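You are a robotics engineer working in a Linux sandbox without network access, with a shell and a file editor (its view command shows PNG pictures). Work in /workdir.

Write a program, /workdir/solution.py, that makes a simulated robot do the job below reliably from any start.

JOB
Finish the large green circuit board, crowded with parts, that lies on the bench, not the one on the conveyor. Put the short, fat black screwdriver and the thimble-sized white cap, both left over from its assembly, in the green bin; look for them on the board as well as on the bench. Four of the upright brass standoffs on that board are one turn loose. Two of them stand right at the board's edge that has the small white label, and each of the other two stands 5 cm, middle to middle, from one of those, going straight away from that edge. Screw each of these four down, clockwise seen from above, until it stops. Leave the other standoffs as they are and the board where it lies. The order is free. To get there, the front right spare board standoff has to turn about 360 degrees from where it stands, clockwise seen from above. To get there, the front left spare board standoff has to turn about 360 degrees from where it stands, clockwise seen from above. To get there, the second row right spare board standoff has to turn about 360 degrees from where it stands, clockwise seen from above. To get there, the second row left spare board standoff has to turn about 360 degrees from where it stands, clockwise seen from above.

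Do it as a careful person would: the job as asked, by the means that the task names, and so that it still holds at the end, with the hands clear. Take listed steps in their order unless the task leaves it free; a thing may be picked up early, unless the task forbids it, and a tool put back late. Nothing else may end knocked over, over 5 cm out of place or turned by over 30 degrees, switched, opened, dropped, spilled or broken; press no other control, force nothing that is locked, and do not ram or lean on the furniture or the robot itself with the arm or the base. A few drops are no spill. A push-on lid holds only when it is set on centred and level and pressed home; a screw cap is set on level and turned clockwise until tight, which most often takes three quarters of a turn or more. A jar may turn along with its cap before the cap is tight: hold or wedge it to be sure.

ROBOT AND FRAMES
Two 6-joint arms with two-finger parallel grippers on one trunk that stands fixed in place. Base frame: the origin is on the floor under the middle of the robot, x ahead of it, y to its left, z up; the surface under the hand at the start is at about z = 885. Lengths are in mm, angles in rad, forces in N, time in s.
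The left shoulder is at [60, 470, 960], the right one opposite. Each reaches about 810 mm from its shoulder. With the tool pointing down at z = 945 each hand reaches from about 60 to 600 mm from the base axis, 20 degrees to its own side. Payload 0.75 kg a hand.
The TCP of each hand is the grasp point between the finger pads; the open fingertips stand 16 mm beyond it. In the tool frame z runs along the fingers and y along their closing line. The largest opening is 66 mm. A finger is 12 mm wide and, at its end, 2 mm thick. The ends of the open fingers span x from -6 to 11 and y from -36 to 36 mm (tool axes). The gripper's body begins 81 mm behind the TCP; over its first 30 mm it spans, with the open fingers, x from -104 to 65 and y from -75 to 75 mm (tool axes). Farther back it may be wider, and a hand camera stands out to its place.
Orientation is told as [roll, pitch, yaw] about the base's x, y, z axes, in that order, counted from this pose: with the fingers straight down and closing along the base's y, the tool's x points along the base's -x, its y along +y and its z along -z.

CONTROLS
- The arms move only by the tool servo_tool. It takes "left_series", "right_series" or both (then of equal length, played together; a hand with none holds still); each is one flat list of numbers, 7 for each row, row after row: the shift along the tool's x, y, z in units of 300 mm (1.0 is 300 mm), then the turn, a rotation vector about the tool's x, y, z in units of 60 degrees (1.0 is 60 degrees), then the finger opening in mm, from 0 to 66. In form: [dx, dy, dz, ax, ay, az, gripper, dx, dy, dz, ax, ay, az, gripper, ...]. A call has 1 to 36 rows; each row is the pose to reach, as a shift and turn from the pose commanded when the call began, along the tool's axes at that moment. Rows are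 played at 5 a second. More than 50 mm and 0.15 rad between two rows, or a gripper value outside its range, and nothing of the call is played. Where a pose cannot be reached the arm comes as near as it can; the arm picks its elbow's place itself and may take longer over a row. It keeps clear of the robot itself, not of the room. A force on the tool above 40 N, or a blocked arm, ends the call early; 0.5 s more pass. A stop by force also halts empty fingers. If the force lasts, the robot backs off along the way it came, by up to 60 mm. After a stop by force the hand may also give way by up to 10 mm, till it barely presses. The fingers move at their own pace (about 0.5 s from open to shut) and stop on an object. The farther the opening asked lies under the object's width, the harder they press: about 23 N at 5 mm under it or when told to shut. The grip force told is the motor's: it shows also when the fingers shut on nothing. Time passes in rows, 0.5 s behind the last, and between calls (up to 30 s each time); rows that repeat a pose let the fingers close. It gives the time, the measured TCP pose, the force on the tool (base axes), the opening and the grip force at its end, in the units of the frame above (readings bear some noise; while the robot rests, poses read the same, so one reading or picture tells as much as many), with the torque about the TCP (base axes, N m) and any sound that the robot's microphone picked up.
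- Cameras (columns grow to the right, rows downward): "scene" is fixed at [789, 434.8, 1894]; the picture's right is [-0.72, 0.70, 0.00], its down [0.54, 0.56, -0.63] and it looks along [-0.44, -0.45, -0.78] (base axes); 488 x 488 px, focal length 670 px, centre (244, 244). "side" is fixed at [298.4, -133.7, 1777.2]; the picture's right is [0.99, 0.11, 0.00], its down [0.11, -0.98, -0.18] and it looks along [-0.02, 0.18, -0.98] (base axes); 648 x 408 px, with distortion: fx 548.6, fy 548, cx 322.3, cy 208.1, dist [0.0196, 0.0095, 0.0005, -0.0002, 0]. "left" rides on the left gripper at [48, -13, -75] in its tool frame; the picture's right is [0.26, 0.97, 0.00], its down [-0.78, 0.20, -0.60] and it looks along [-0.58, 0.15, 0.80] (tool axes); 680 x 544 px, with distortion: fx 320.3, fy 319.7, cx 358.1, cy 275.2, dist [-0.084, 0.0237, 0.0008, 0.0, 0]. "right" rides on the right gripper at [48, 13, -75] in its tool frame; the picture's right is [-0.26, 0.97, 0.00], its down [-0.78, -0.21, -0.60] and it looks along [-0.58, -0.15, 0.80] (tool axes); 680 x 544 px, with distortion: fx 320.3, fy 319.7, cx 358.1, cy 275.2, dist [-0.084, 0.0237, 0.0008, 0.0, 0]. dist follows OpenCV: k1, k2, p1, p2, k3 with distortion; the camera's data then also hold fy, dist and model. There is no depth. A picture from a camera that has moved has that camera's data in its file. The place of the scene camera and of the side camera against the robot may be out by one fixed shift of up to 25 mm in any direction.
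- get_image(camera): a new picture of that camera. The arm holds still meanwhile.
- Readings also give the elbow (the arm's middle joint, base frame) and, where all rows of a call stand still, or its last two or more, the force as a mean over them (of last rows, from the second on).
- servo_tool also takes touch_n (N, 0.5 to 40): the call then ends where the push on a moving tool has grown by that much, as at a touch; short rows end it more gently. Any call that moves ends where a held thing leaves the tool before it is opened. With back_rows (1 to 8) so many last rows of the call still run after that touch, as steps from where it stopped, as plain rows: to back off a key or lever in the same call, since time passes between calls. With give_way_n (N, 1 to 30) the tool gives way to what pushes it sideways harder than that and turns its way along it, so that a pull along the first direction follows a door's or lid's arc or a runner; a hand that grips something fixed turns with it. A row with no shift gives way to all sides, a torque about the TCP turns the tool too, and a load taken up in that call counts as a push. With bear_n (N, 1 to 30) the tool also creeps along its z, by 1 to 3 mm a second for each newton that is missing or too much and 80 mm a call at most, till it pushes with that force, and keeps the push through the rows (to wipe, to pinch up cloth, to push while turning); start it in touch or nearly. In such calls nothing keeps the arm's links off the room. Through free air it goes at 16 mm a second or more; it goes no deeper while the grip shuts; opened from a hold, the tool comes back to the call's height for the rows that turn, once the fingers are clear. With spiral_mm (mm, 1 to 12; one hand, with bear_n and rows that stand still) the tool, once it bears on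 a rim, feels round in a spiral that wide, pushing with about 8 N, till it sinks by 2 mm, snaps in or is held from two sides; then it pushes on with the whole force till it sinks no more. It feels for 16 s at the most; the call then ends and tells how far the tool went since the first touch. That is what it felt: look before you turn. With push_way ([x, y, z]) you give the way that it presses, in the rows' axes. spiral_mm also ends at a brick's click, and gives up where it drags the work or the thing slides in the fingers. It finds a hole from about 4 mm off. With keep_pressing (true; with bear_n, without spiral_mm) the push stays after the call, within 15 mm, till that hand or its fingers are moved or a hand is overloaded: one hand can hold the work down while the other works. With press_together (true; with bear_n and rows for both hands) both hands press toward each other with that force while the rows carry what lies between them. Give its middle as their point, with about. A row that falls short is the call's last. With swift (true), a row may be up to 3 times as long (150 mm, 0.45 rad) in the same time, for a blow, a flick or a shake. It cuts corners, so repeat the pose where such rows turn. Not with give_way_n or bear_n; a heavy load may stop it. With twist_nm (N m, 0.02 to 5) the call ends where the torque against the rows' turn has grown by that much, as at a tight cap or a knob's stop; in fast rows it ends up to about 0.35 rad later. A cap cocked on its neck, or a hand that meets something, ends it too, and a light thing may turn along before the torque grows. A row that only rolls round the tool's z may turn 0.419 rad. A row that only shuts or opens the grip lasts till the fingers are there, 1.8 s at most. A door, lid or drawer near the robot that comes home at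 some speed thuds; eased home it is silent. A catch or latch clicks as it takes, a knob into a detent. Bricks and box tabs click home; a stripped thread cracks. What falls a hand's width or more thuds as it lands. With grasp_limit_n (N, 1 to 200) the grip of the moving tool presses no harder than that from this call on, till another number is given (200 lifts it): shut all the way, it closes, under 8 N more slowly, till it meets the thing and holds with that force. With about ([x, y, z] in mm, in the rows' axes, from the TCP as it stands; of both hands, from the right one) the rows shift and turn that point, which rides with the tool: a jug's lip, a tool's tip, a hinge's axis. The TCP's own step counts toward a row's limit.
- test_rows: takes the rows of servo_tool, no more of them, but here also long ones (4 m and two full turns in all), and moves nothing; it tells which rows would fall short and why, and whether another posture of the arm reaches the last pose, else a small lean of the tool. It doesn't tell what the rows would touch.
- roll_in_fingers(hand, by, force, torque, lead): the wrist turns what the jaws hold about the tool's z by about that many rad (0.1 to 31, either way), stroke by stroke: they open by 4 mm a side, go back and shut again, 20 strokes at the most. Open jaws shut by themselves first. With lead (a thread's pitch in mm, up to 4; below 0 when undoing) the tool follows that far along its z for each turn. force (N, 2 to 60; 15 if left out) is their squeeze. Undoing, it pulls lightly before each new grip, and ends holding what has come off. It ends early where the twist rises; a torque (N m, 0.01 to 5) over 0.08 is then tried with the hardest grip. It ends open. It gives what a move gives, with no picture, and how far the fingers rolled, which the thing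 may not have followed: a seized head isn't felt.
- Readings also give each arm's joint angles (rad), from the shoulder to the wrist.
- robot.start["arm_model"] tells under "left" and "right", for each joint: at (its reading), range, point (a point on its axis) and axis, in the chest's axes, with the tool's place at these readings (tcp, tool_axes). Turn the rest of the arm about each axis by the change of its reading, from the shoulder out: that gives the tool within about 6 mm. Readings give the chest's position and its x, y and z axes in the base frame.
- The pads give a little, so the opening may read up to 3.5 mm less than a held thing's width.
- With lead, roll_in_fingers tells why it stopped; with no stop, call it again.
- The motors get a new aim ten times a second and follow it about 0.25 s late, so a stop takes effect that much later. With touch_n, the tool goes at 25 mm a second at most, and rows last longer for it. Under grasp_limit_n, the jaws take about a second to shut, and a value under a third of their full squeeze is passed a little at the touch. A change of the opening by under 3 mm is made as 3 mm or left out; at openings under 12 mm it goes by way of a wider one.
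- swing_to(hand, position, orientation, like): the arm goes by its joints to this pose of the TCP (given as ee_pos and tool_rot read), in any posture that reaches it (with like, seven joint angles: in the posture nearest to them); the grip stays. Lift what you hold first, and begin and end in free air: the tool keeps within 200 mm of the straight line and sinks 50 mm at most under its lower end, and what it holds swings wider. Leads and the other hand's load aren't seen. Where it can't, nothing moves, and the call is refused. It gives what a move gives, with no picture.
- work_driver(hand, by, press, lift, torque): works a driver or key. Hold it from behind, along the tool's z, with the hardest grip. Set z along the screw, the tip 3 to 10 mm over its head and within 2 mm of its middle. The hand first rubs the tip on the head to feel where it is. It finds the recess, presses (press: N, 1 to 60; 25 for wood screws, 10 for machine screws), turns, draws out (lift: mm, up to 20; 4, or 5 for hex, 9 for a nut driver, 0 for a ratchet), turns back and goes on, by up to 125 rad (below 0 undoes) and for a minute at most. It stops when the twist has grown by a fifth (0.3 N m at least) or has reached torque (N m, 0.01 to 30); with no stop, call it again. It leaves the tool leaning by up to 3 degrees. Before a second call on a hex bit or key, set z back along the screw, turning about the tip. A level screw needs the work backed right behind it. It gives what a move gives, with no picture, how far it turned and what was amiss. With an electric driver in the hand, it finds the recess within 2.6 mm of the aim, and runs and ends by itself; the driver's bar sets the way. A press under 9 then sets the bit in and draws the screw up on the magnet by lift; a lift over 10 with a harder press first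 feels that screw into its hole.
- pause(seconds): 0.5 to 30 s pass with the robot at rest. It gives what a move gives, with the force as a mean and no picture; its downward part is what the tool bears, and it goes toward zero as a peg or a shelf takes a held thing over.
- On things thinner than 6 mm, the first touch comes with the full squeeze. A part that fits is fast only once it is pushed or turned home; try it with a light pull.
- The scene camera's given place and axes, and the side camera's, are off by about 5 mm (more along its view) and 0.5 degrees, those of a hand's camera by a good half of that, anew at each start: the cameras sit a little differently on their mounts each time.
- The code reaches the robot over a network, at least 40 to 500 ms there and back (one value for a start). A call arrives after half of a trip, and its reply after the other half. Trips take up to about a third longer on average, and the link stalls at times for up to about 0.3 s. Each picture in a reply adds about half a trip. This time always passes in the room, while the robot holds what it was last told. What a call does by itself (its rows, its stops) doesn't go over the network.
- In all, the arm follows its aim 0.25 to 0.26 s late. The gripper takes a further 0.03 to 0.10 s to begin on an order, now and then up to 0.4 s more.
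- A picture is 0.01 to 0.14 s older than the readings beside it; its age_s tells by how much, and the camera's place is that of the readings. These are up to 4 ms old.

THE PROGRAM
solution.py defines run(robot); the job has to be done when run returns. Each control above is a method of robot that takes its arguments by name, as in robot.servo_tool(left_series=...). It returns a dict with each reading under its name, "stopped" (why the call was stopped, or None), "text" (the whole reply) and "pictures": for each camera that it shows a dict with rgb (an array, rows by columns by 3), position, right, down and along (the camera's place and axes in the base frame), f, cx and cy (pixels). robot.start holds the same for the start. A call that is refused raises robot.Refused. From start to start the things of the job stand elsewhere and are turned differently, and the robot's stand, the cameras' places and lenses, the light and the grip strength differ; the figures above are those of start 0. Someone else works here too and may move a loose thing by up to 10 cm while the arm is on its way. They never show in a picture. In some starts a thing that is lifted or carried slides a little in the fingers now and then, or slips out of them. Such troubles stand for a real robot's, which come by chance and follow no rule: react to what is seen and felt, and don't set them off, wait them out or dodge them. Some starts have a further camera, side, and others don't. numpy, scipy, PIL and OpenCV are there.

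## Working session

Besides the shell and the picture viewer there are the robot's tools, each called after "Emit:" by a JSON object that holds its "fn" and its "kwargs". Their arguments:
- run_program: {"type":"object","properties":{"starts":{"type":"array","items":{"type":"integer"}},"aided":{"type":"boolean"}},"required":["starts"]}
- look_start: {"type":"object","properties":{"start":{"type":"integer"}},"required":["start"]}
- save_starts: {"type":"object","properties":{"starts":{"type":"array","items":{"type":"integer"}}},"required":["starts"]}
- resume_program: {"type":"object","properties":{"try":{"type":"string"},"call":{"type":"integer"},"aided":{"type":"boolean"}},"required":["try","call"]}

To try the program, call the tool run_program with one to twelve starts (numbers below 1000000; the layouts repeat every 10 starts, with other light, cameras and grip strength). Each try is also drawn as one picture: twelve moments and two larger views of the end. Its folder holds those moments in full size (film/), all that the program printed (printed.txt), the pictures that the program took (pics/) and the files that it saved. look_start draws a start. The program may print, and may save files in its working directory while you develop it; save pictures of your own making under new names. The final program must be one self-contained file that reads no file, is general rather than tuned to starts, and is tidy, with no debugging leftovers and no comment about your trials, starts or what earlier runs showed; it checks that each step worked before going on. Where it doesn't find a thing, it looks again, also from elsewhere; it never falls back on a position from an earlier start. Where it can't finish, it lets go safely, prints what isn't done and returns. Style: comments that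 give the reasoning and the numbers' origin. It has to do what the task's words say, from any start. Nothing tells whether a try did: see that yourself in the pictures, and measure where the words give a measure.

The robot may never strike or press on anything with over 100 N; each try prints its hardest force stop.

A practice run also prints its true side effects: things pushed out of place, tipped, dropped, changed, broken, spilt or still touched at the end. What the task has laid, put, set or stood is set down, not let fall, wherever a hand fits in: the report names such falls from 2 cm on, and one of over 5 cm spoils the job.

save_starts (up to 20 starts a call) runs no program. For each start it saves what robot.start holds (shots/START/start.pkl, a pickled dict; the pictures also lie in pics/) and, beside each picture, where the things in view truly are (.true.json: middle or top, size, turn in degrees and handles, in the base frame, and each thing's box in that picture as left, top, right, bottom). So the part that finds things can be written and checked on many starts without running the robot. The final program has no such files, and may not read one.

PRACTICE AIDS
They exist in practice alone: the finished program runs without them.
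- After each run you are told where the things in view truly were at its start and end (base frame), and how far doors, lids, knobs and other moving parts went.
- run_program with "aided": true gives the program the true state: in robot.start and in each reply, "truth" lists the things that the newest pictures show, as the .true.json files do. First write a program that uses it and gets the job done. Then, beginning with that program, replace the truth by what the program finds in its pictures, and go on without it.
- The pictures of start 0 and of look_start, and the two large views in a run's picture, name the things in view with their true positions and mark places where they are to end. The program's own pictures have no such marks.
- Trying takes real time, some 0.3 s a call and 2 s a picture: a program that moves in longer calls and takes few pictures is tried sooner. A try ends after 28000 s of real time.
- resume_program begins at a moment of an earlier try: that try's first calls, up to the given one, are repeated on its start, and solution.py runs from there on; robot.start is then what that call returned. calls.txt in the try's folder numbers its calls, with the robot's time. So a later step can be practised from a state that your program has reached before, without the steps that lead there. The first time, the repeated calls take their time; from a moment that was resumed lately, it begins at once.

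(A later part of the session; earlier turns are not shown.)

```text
start 785: the program ran to its end; ended at 632 s after 350 calls; force stops 0; side effects: none; picture: runs/025_start785/film.png
truly, at the start (base frame, mm): stubby screwdriver middle [410.0, 120.0, 903.0], turned -90.0 degrees; green pass bin top [338.0, -101.0, 888.0], turned -60.0 degrees; front right spare board standoff middle [261.0, 42.0, 903.0], turned to 1080.0 degrees (shut 0.0, open 1440.0); front left spare board standoff middle [264.0, 197.0, 903.0], turned to 1080.0 degrees (shut 0.0, open 1440.0); second row right spare board standoff middle [314.0, 44.0, 903.0], turned to 1080.0 degrees (shut 0.0, open 1440.0); second row left spare board standoff middle [314.0, 202.0, 903.0], turned to 1080.0 degrees (shut 0.0, open 1440.0); white dust cap middle [452.0, 3.0, 894.0], turned -89.0 degrees; left edge near spare board standoff middle [356.0, 258.0, 902.0], turned to 1440.0 degrees (shut 0.0, open 1440.0); third row left spare board standoff middle [364.0, 200.0, 902.0], turned to 1440.0 degrees (shut 0.0, open 1440.0); left edge far spare board standoff middle [397.0, 258.0, 902.0], turned to 1440.0 degrees (shut 0.0, open 1440.0); spare circuit board middle [380.0, 150.0, 902.0], turned -90.0 degrees; second row middle spare board standoff middle [291.0, 114.0, 902.0], turned to 1440.0 degrees (shut 0.0, open 1440.0); third row right spare board standoff middle [368.0, 114.0, 902.0], turned to 1440.0 degrees (shut 0.0, open 1440.0); rear left spare board standoff middle [479.0, 193.0, 902.0], turned to 1440.0 degrees (shut 0.0, open 1440.0); rear right spare board standoff middle [482.0, 42.0, 902.0], turned to 1440.0 degrees (shut 0.0, open 1440.0); amber standoff driver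 middle [573.0, 430.0, 913.0], turned -180.0 degrees
truly, at the end (base frame, mm): stubby screwdriver middle [336.0, -96.0, 904.0], turned -61.0 degrees; green pass bin top [338.0, -100.0, 888.0], turned -60.0 degrees; front right spare board standoff middle [259.0, 46.0, 902.0], turned to 1440.0 degrees (shut 0.0, open 1440.0); front left spare board standoff middle [264.0, 200.0, 902.0], turned to 1440.0 degrees (shut 0.0, open 1440.0); second row right spare board standoff middle [312.0, 47.0, 902.0], turned to 1440.0 degrees (shut 0.0, open 1440.0); second row left spare board standoff middle [314.0, 205.0, 902.0], turned to 1440.0 degrees (shut 0.0, open 1440.0); white dust cap middle [333.0, -137.0, 897.0], turned 74.0 degrees; left edge near spare board standoff middle [357.0, 260.0, 902.0], turned to 1440.0 degrees (shut 0.0, open 1440.0); left edge far spare board standoff middle [398.0, 260.0, 902.0], turned to 1440.0 degrees (shut 0.0, open 1440.0); third row left spare board standoff middle [365.0, 202.0, 902.0], turned to 1440.0 degrees (shut 0.0, open 1440.0); second row middle spare board standoff middle [290.0, 117.0, 902.0], turned to 1440.0 degrees (shut 0.0, open 1440.0); spare circuit board middle [380.0, 152.0, 902.0], turned -91.0 degrees; third row right spare board standoff middle [367.0, 116.0, 902.0], turned to 1440.0 degrees (shut 0.0, open 1440.0); rear left spare board standoff middle [479.0, 194.0, 902.0], turned to 1440.0 degrees (shut 0.0, open 1440.0); green pass bin middle [339.0, -101.0, 907.0], turned -60.0 degrees; amber standoff driver middle [573.0, 430.0, 913.0], turned -180.0 degrees
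truly, parts that move: front right spare board standoff turns from 0 (shut) to 1440 (open) degrees: 1080 at the start, 1080 to 1440 on the way, 1440 at the end; front left spare board standoff turns from 0 (shut) to 1440 (open) degrees: 1080 at the start, 1080 to 1440 on the way, 1440 at the end; second row right spare board standoff turns from 0 (shut) to 1440 (open) degrees: 1080 at the start, 1080 to 1440 on the way, 1440 at the end; second row left spare board standoff turns from 0 (shut) to 1440 (open) degrees: 1080 at the start, 1079.9 to 1440 on the way, 1440 at the end; left edge near spare board standoff turns from 0 (shut) to 1440 (open) degrees: 1440 at the start, 1440 to 1440 on the way, 1440 at the end; third row left spare board standoff turns from 0 (shut) to 1440 (open) degrees: 1440 at the start, 1440 to 1440 on the way, 1440 at the end; left edge far spare board standoff turns from 0 (shut) to 1440 (open) degrees: 1440 at the start, 1440 to 1440 on the way, 1440 at the end; second row middle spare board standoff turns from 0 (shut) to 1440 (open) degrees: 1440 at the start, 1440 to 1440 on the way, 1440 at the end
All four standoffs are screwed down; the screwdriver and the cap are in the bin.

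start 896: the program ran to its end; ended at 549 s after 328 calls; force stops 0; side effects: none; picture: runs/025_start896/film.png
truly, at the start (base frame, mm): stubby screwdriver middle [410.0, 70.0, 903.0], turned -90.0 degrees; green pass bin top [319.0, -228.0, 888.0], turned 6.0 degrees; front right spare board standoff middle [261.0, -8.0, 903.0], turned to 1080.0 degrees (shut 0.0, open 1440.0); front left spare board standoff middle [264.0, 147.0, 903.0], turned to 1080.0 degrees (shut 0.0, open 1440.0); second row right spare board standoff middle [314.0, -6.0, 903.0], turned to 1080.0 degrees (shut 0.0, open 1440.0); second row left spare board standoff middle [314.0, 152.0, 903.0], turned to 1080.0 degrees (shut 0.0, open 1440.0); white dust cap middle [463.0, -58.0, 894.0], turned -33.0 degrees; second row middle spare board standoff middle [291.0, 64.0, 902.0], turned to 1440.0 degrees (shut 0.0, open 1440.0); third row left spare board standoff middle [364.0, 150.0, 902.0], turned to 1440.0 degrees (shut 0.0, open 1440.0); left edge near spare board standoff middle [356.0, 208.0, 902.0], turned to 1440.0 degrees (shut 0.0, open 1440.0); third row right spare board standoff middle [368.0, 64.0, 902.0], turned to 1440.0 degrees (shut 0.0, open 1440.0); spare circuit board middle [380.0, 100.0, 902.0], turned -90.0 degrees; left edge far spare board standoff middle [397.0, 208.0, 902.0], turned to 1440.0 degrees (shut 0.0, open 1440.0); green pass bin middle [320.0, -228.0, 907.0], turned 6.0 degrees; rear right spare board standoff middle [482.0, -8.0, 902.0], turned to 1440.0 degrees (shut 0.0, open 1440.0); rear left spare board standoff middle [479.0, 143.0, 902.0], turned to 1440.0 degrees (shut 0.0, open 1440.0)
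truly, at the end (base frame, mm): stubby screwdriver middle [340.0, -226.0, 904.0], turned -175.0 degrees; green pass bin top [319.0, -228.0, 888.0], turned 6.0 degrees; front right spare board standoff middle [264.0, -7.0, 902.0], turned to 1440.0 degrees (shut 0.0, open 1440.0); front left spare board standoff middle [267.0, 148.0, 902.0], turned to 1440.0 degrees (shut 0.0, open 1440.0); second row right spare board standoff middle [317.0, -5.0, 902.0], turned to 1440.0 degrees (shut 0.0, open 1440.0); second row left spare board standoff middle [317.0, 153.0, 902.0], turned to 1440.0 degrees (shut 0.0, open 1440.0); white dust cap middle [268.0, -234.0, 897.0], turned 108.0 degrees; green pass bin middle [320.0, -228.0, 907.0], turned 6.0 degrees; left edge near spare board standoff middle [359.0, 209.0, 902.0], turned to 1440.0 degrees (shut 0.0, open 1440.0); left edge far spare board standoff middle [400.0, 209.0, 902.0], turned to 1440.0 degrees (shut 0.0, open 1440.0); third row left spare board standoff middle [368.0, 151.0, 902.0], turned to 1440.0 degrees (shut 0.0, open 1440.0); spare circuit board middle [383.0, 101.0, 902.0], turned -90.0 degrees; amber standoff driver middle [573.0, 380.0, 913.0], turned 180.0 degrees; second row middle spare board standoff middle [294.0, 65.0, 902.0], turned to 1440.0 degrees (shut 0.0, open 1440.0); rear left spare board standoff middle [482.0, 144.0, 902.0], turned to 1440.0 degrees (shut 0.0, open 1440.0); third row right spare board standoff middle [371.0, 65.0, 902.0], turned to 1440.0 degrees (shut 0.0, open 1440.0)
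truly, parts that move: front right spare board standoff turns from 0 (shut) to 1440 (open) degrees: 1080 at the start, 1080 to 1440 on the way, 1440 at the end; front left spare board standoff turns from 0 (shut) to 1440 (open) degrees: 1080 at the start, 1080 to 1440 on the way, 1440 at the end; second row right spare board standoff turns from 0 (shut) to 1440 (open) degrees: 1080 at the start, 1080 to 1440 on the way, 1440 at the end; second row left spare board standoff turns from 0 (shut) to 1440 (open) degrees: 1080 at the start, 1080 to 1440 on the way, 1440 at the end; second row middle spare board standoff turns from 0 (shut) to 1440 (open) degrees: 1440 at the start, 1440 to 1440 on the way, 1440 at the end; third row left spare board standoff turns from 0 (shut) to 1440 (open) degrees: 1440 at the start, 1440 to 1440 on the way, 1440 at the end; left edge near spare board standoff turns from 0 (shut) to 1440 (open) degrees: 1440 at the start, 1440 to 1440 on the way, 1440 at the end; third row right spare board standoff turns from 0 (shut) to 1440 (open) degrees: 1440 at the start, 1440 to 1440 on the way, 1440 at the end
All four standoffs are screwed down; the screwdriver and the cap are in the bin.

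start 907: the program ran to its end; ended at 607 s after 356 calls; force stops 0; side effects: none; picture: runs/025_start907/film.png
truly, at the start (base frame, mm): stubby screwdriver middle [460.0, 70.0, 903.0], turned -90.0 degrees; green pass bin top [423.0, -225.0, 888.0], turned 119.0 degrees; front right spare board standoff middle [311.0, -8.0, 903.0], turned to 1080.0 degrees (shut 0.0, open 1440.0); front left spare board standoff middle [314.0, 147.0, 903.0], turned to 1080.0 degrees (shut 0.0, open 1440.0); second row right spare board standoff middle [364.0, -6.0, 903.0], turned to 1080.0 degrees (shut 0.0, open 1440.0); second row left spare board standoff middle [364.0, 152.0, 903.0], turned to 1080.0 degrees (shut 0.0, open 1440.0); white dust cap middle [510.0, -53.0, 894.0], turned -88.0 degrees; second row middle spare board standoff middle [341.0, 64.0, 902.0], turned to 1440.0 degrees (shut 0.0, open 1440.0); third row left spare board standoff middle [414.0, 150.0, 902.0], turned to 1440.0 degrees (shut 0.0, open 1440.0); third row right spare board standoff middle [418.0, 64.0, 902.0], turned to 1440.0 degrees (shut 0.0, open 1440.0); spare circuit board middle [430.0, 100.0, 902.0], turned -90.0 degrees; left edge near spare board standoff middle [406.0, 208.0, 902.0], turned to 1440.0 degrees (shut 0.0, open 1440.0); green pass bin middle [422.0, -224.0, 907.0], turned 119.0 degrees; left edge far spare board standoff middle [447.0, 208.0, 902.0], turned to 1440.0 degrees (shut 0.0, open 1440.0); rear left spare board standoff middle [529.0, 143.0, 902.0], turned to 1440.0 degrees (shut 0.0, open 1440.0); rear right spare board standoff middle [532.0, -8.0, 902.0], turned to 1440.0 degrees (shut 0.0, open 1440.0)
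truly, at the end (base frame, mm): stubby screwdriver middle [412.0, -210.0, 904.0], turned 122.0 degrees; green pass bin top [423.0, -224.0, 888.0], turned 119.0 degrees; front right spare board standoff middle [310.0, -7.0, 902.0], turned to 1440.0 degrees (shut 0.0, open 1440.0); front left spare board standoff middle [314.0, 148.0, 902.0], turned to 1440.0 degrees (shut 0.0, open 1440.0); second row right spare board standoff middle [363.0, -6.0, 902.0], turned to 1440.0 degrees (shut 0.0, open 1440.0); second row left spare board standoff middle [364.0, 152.0, 902.0], turned to 1440.0 degrees (shut 0.0, open 1440.0); white dust cap middle [447.0, -271.0, 897.0], turned -11.0 degrees; left edge near spare board standoff middle [406.0, 208.0, 902.0], turned to 1440.0 degrees (shut 0.0, open 1440.0); green pass bin middle [422.0, -223.0, 907.0], turned 119.0 degrees; left edge far spare board standoff middle [447.0, 208.0, 902.0], turned to 1440.0 degrees (shut 0.0, open 1440.0); third row left spare board standoff middle [414.0, 150.0, 902.0], turned to 1440.0 degrees (shut 0.0, open 1440.0); second row middle spare board standoff middle [341.0, 65.0, 902.0], turned to 1440.0 degrees (shut 0.0, open 1440.0); spare circuit board middle [430.0, 100.0, 902.0], turned -90.0 degrees; third row right spare board standoff middle [418.0, 64.0, 902.0], turned to 1440.0 degrees (shut 0.0, open 1440.0); rear left spare board standoff middle [529.0, 143.0, 902.0], turned to 1440.0 degrees (shut 0.0, open 1440.0)
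truly, parts that move: front right spare board standoff turns from 0 (shut) to 1440 (open) degrees: 1080 at the start, 1080 to 1440 on the way, 1440 at the end; front left spare board standoff turns from 0 (shut) to 1440 (open) degrees: 1080 at the start, 1080 to 1440 on the way, 1440 at the end; second row right spare board standoff turns from 0 (shut) to 1440 (open) degrees: 1080 at the start, 1080 to 1440 on the way, 1440 at the end; second row left spare board standoff turns from 0 (shut) to 1440 (open) degrees: 1080 at the start, 1080 to 1440 on the way, 1440 at the end; second row middle spare board standoff turns from 0 (shut) to 1440 (open) degrees: 1440 at the start, 1440 to 1440 on the way, 1440 at the end; third row left spare board standoff turns from 0 (shut) to 1440 (open) degrees: 1440 at the start, 1440 to 1440 on the way, 1440 at the end; third row right spare board standoff turns from 0 (shut) to 1440 (open) degrees: 1440 at the start, 1440 to 1440 on the way, 1440 at the end; left edge near spare board standoff turns from 0 (shut) to 1440 (open) degrees: 1440 at the start, 1440 to 1440 on the way, 1440 at the end
All four standoffs are screwed down; the screwdriver and the cap are in the bin.

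start 1018: the program ran to its end; ended at 650 s after 342 calls; force stops 0; side effects: none; picture: runs/025_start1018/film.png
truly, at the start (base frame, mm): stubby screwdriver middle [460.0, 20.0, 903.0], turned -90.0 degrees; green pass bin top [331.0, -285.0, 888.0], turned -87.0 degrees; front right spare board standoff middle [311.0, -58.0, 903.0], turned to 1080.0 degrees (shut 0.0, open 1440.0); front left spare board standoff middle [314.0, 97.0, 903.0], turned to 1080.0 degrees (shut 0.0, open 1440.0); second row right spare board standoff middle [364.0, -56.0, 903.0], turned to 1080.0 degrees (shut 0.0, open 1440.0); second row left spare board standoff middle [364.0, 102.0, 903.0], turned to 1080.0 degrees (shut 0.0, open 1440.0); white dust cap middle [520.0, -214.0, 894.0], turned 2.0 degrees; second row middle spare board standoff middle [341.0, 14.0, 902.0], turned to 1440.0 degrees (shut 0.0, open 1440.0); third row left spare board standoff middle [414.0, 100.0, 902.0], turned to 1440.0 degrees (shut 0.0, open 1440.0); third row right spare board standoff middle [418.0, 14.0, 902.0], turned to 1440.0 degrees (shut 0.0, open 1440.0); spare circuit board middle [430.0, 50.0, 902.0], turned -90.0 degrees; left edge near spare board standoff middle [406.0, 158.0, 902.0], turned to 1440.0 degrees (shut 0.0, open 1440.0); green pass bin middle [331.0, -286.0, 907.0], turned -87.0 degrees; left edge far spare board standoff middle [447.0, 158.0, 902.0], turned to 1440.0 degrees (shut 0.0, open 1440.0); rear left spare board standoff middle [529.0, 93.0, 902.0], turned to 1440.0 degrees (shut 0.0, open 1440.0); rear right spare board standoff middle [532.0, -58.0, 902.0], turned to 1440.0 degrees (shut 0.0, open 1440.0)
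truly, at the end (base frame, mm): stubby screwdriver middle [331.0, -310.0, 904.0], turned -86.0 degrees; green pass bin top [331.0, -286.0, 888.0], turned -87.0 degrees; front right spare board standoff middle [308.0, -52.0, 902.0], turned to 1440.0 degrees (shut 0.0, open 1440.0); front left spare board standoff middle [314.0, 103.0, 902.0], turned to 1440.0 degrees (shut 0.0, open 1440.0); second row right spare board standoff middle [361.0, -51.0, 902.0], turned to 1440.0 degrees (shut 0.0, open 1440.0); second row left spare board standoff middle [364.0, 107.0, 902.0], turned to 1440.0 degrees (shut 0.0, open 1440.0); white dust cap middle [329.0, -235.0, 897.0], turned 69.0 degrees; green pass bin middle [331.0, -288.0, 907.0], turned -87.0 degrees; left edge near spare board standoff middle [407.0, 162.0, 902.0], turned to 1440.0 degrees (shut 0.0, open 1440.0); left edge far spare board standoff middle [448.0, 161.0, 902.0], turned to 1440.0 degrees (shut 0.0, open 1440.0); third row left spare board standoff middle [415.0, 104.0, 902.0], turned to 1440.0 degrees (shut 0.0, open 1440.0); amber standoff driver middle [623.0, 330.0, 913.0], turned -180.0 degrees; driver spindle middle [605.0, 445.0, 916.0], slid to -0.0 (shut 0.0, open 8.0); hexagon socket middle [605.0, 469.0, 916.0], turned to 0.0 degrees (shut 0.0, open 360.0); spare circuit board middle [429.0, 53.0, 902.0], turned -91.0 degrees; second row middle spare board standoff middle [340.0, 19.0, 902.0], turned to 1440.0 degrees (shut 0.0, open 1440.0)
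truly, parts that move: front right spare board standoff turns from 0 (shut) to 1440 (open) degrees: 1080 at the start, 1080 to 1440 on the way, 1440 at the end; front left spare board standoff turns from 0 (shut) to 1440 (open) degrees: 1080 at the start, 1080 to 1440 on the way, 1440 at the end; second row right spare board standoff turns from 0 (shut) to 1440 (open) degrees: 1080 at the start, 1080 to 1440 on the way, 1440 at the end; second row left spare board standoff turns from 0 (shut) to 1440 (open) degrees: 1080 at the start, 1080 to 1440 on the way, 1440 at the end; second row middle spare board standoff turns from 0 (shut) to 1440 (open) degrees: 1440 at the start, 1440 to 1440 on the way, 1440 at the end; third row left spare board standoff turns from 0 (shut) to 1440 (open) degrees: 1440 at the start, 1440 to 1440 on the way, 1440 at the end; third row right spare board standoff turns from 0 (shut) to 1440 (open) degrees: 1440 at the start, 1440 to 1440 on the way, 1440 at the end; left edge near spare board standoff turns from 0 (shut) to 1440 (open) degrees: 1440 at the start, 1440 to 1440 on the way, 1440 at the end
All four standoffs are screwed down; the screwdriver and the cap are in the bin.

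start 1129: the program ran to its end; ended at 622 s after 359 calls; force stops 0; side effects: none; picture: runs/025_start1129/film.png
truly, at the start (base frame, mm): stubby screwdriver middle [410.0, 20.0, 903.0], turned -90.0 degrees; green pass bin top [397.0, -197.0, 888.0], turned 7.0 degrees; front right spare board standoff middle [261.0, -58.0, 903.0], turned to 1080.0 degrees (shut 0.0, open 1440.0); front left spare board standoff middle [264.0, 97.0, 903.0], turned to 1080.0 degrees (shut 0.0, open 1440.0); second row right spare board standoff middle [314.0, -56.0, 903.0], turned to 1080.0 degrees (shut 0.0, open 1440.0); second row left spare board standoff middle [314.0, 102.0, 903.0], turned to 1080.0 degrees (shut 0.0, open 1440.0); white dust cap middle [438.0, -88.0, 894.0], turned -103.0 degrees; second row middle spare board standoff middle [291.0, 14.0, 902.0], turned to 1440.0 degrees (shut 0.0, open 1440.0); third row left spare board standoff middle [364.0, 100.0, 902.0], turned to 1440.0 degrees (shut 0.0, open 1440.0); third row right spare board standoff middle [368.0, 14.0, 902.0], turned to 1440.0 degrees (shut 0.0, open 1440.0); green pass bin middle [398.0, -197.0, 907.0], turned 7.0 degrees; left edge near spare board standoff middle [356.0, 158.0, 902.0], turned to 1440.0 degrees (shut 0.0, open 1440.0); spare circuit board middle [380.0, 50.0, 902.0], turned -90.0 degrees; left edge far spare board standoff middle [397.0, 158.0, 902.0], turned to 1440.0 degrees (shut 0.0, open 1440.0); rear left spare board standoff middle [479.0, 93.0, 902.0], turned to 1440.0 degrees (shut 0.0, open 1440.0); rear right spare board standoff middle [482.0, -58.0, 902.0], turned to 1440.0 degrees (shut 0.0, open 1440.0)
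truly, at the end (base frame, mm): stubby screwdriver middle [371.0, -202.0, 904.0], turned -170.0 degrees; green pass bin top [397.0, -197.0, 888.0], turned 7.0 degrees; front right spare board standoff middle [257.0, -50.0, 902.0], turned to 1440.0 degrees (shut 0.0, open 1440.0); front left spare board standoff middle [264.0, 104.0, 902.0], turned to 1440.0 degrees (shut 0.0, open 1440.0); second row right spare board standoff middle [310.0, -50.0, 902.0], turned to 1440.0 degrees (shut 0.0, open 1440.0); second row left spare board standoff middle [314.0, 108.0, 902.0], turned to 1440.0 degrees (shut 0.0, open 1440.0); white dust cap middle [441.0, -191.0, 897.0], turned 24.0 degrees; left edge near spare board standoff middle [358.0, 163.0, 902.0], turned to 1440.0 degrees (shut 0.0, open 1440.0); green pass bin middle [398.0, -197.0, 907.0], turned 7.0 degrees; left edge far spare board standoff middle [399.0, 162.0, 902.0], turned to 1440.0 degrees (shut 0.0, open 1440.0); third row left spare board standoff middle [364.0, 105.0, 902.0], turned to 1440.0 degrees (shut 0.0, open 1440.0); amber standoff driver middle [573.0, 330.0, 913.0], turned -180.0 degrees; spare circuit board middle [379.0, 54.0, 902.0], turned -92.0 degrees; second row middle spare board standoff middle [289.0, 21.0, 902.0], turned to 1440.0 degrees (shut 0.0, open 1440.0); rear left spare board standoff middle [479.0, 95.0, 902.0], turned to 1440.0 degrees (shut 0.0, open 1440.0); third row right spare board standoff middle [366.0, 18.0, 902.0], turned to 1440.0 degrees (shut 0.0, open 1440.0)
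truly, parts that move: front right spare board standoff turns from 0 (shut) to 1440 (open) degrees: 1080 at the start, 1080 to 1440 on the way, 1440 at the end; front left spare board standoff turns from 0 (shut) to 1440 (open) degrees: 1080 at the start, 1080 to 1440 on the way, 1440 at the end; second row right spare board standoff turns from 0 (shut) to 1440 (open) degrees: 1080 at the start, 1080 to 1440 on the way, 1440 at the end; second row left spare board standoff turns from 0 (shut) to 1440 (open) degrees: 1080 at the start, 1080 to 1440 on the way, 1440 at the end; second row middle spare board standoff turns from 0 (shut) to 1440 (open) degrees: 1440 at the start, 1440 to 1440 on the way, 1440 at the end; third row left spare board standoff turns from 0 (shut) to 1440 (open) degrees: 1440 at the start, 1440 to 1440 on the way, 1440 at the end; third row right spare board standoff turns from 0 (shut) to 1440 (open) degrees: 1440 at the start, 1440 to 1440 on the way, 1440 at the end; left edge near spare board standoff turns from 0 (shut) to 1440 (open) degrees: 1440 at the start, 1440 to 1440 on the way, 1440 at the end
All four standoffs are screwed down; the screwdriver and the cap are in the bin.
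```

```bash
cd /workdir && for d in runs/025_start*; do echo "$d: $(cat $d/printed.txt | tr '\n' '|') same=$(cmp -s $d/solution.py solution.py && echo yes || echo no)"; done; cmp solution.py dev/final_023.py && echo unchanged; grep -n -E "^(import|from) " solution.py; grep -n -i -E "truth|pickle|imwrite|np\.save|np\.load|open\(" solution.py; python - <<'EOF'
import numpy as np
R={230:((353,-125,13),(356,-128),(383,-94),(430,100),(425,95)),341:((376,-181,87),(376,-198),(378,-130),(380,150),(378,153)),452:((384,-114,-92),(387,-111),(407,-150),(430,100),(433,99)),563:((282,-257,111),(284,-265),(250,-239),(380,50),(380,51)),674:((426,-162,-156),(412,-171),(476,-142),(430,150),(431,150)),785:((338,-100,-60),(336,-96),(333,-137),(380,150),(380,152)),896:((319,-228,6),(340,-226),(268,-234),(380,100),(383,101)),907:((423,-224,119),(412,-210),(447,-271),(430,100),(430,100)),1018:((331,-286,-87),(331,-310),(329,-235),(430,50),(429,53)),1129:((397,-197,7),(371,-202),(441,-191),(380,50),(379,54))}
for k,(b,s,c,b0,b1) in R.items():
    a=np.radians(b[2]); M=np.array([[np.cos(a),np.sin(a)],[-np.sin(a),np.cos(a)]])
    print(k,'screwdriver',np.round(M@np.subtract(s,b[:2])),'cap',np.round(M@np.subtract(c,b[:2])),'board moved %.1f'%np.hypot(*np.subtract(b1,b0)))
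EOF
```

```text
runs/025_start1018: All four standoffs are screwed down; the screwdriver and the cap are in the bin.| same=yes
runs/025_start1129: All four standoffs are screwed down; the screwdriver and the cap are in the bin.| same=yes
runs/025_start230: All four standoffs are screwed down; the screwdriver and the cap are in the bin.| same=yes
runs/025_start341: All four standoffs are screwed down; the screwdriver and the cap are in the bin.| same=yes
runs/025_start452: All four standoffs are screwed down; the screwdriver and the cap are in the bin.| same=yes
runs/025_start563: All four standoffs are screwed down; the screwdriver and the cap are in the bin.| same=yes
runs/025_start674: All four standoffs are screwed down; the screwdriver and the cap are in the bin.| same=yes
runs/025_start785: All four standoffs are screwed down; the screwdriver and the cap are in the bin.| same=yes
runs/025_start896: All four standoffs are screwed down; the screwdriver and the cap are in the bin.| same=yes
runs/025_start907: All four standoffs are screwed down; the screwdriver and the cap are in the bin.| same=yes
unchanged
14:import contextlib
15:import copy
16:import itertools
18:import cv2
19:import numpy as np
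20:from scipy.optimize import least_squares
21:from scipy.spatial.transform import Rotation
230 screwdriver [ 2. -4.] cap [36. 23.] board moved 7.1
341 screwdriver [-17.  -1.] cap [51.  1.] board moved 3.6
452 screwdriver [-3.  3.] cap [35. 24.] board moved 3.2
563 screwdriver [-8.  1.] cap [28. 23.] board moved 1.0
674 screwdriver [16.  3.] cap [-54.   2.] board moved 1.0
785 screwdriver [-4.  0.] cap [ 30. -23.] board moved 2.0
896 screwdriver [21. -0.] cap [-51.  -1.] board moved 3.2
907 screwdriver [18.  3.] cap [-53.   2.] board moved 0.0
1018 screwdriver [24. -1.] cap [-51.   1.] board moved 3.2
1129 screwdriver [-26.  -2.] cap [44.  1.] board moved 4.1
```

View /workdir/runs/025_start1129/film.png

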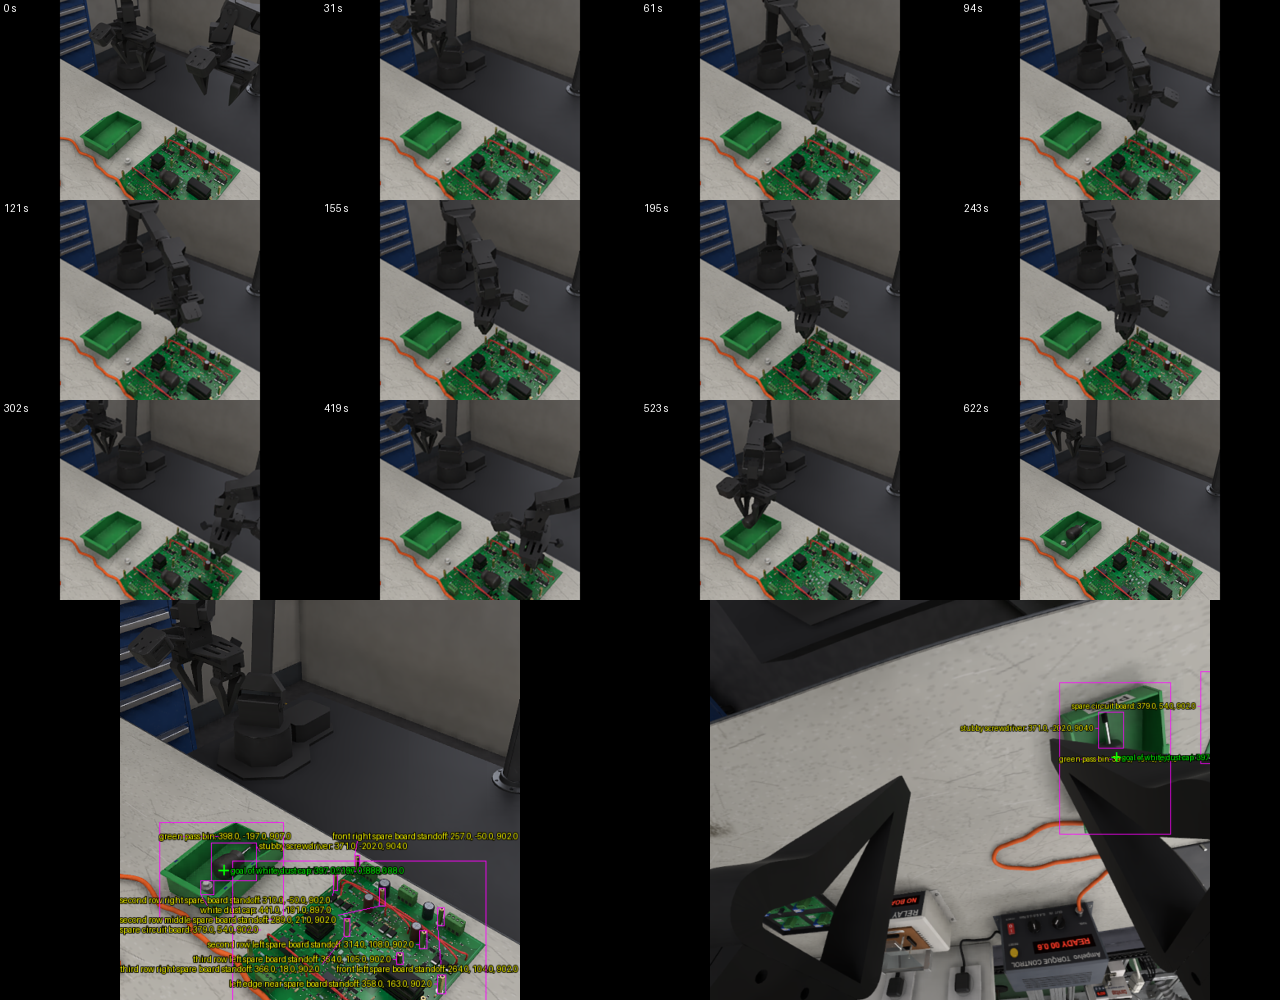

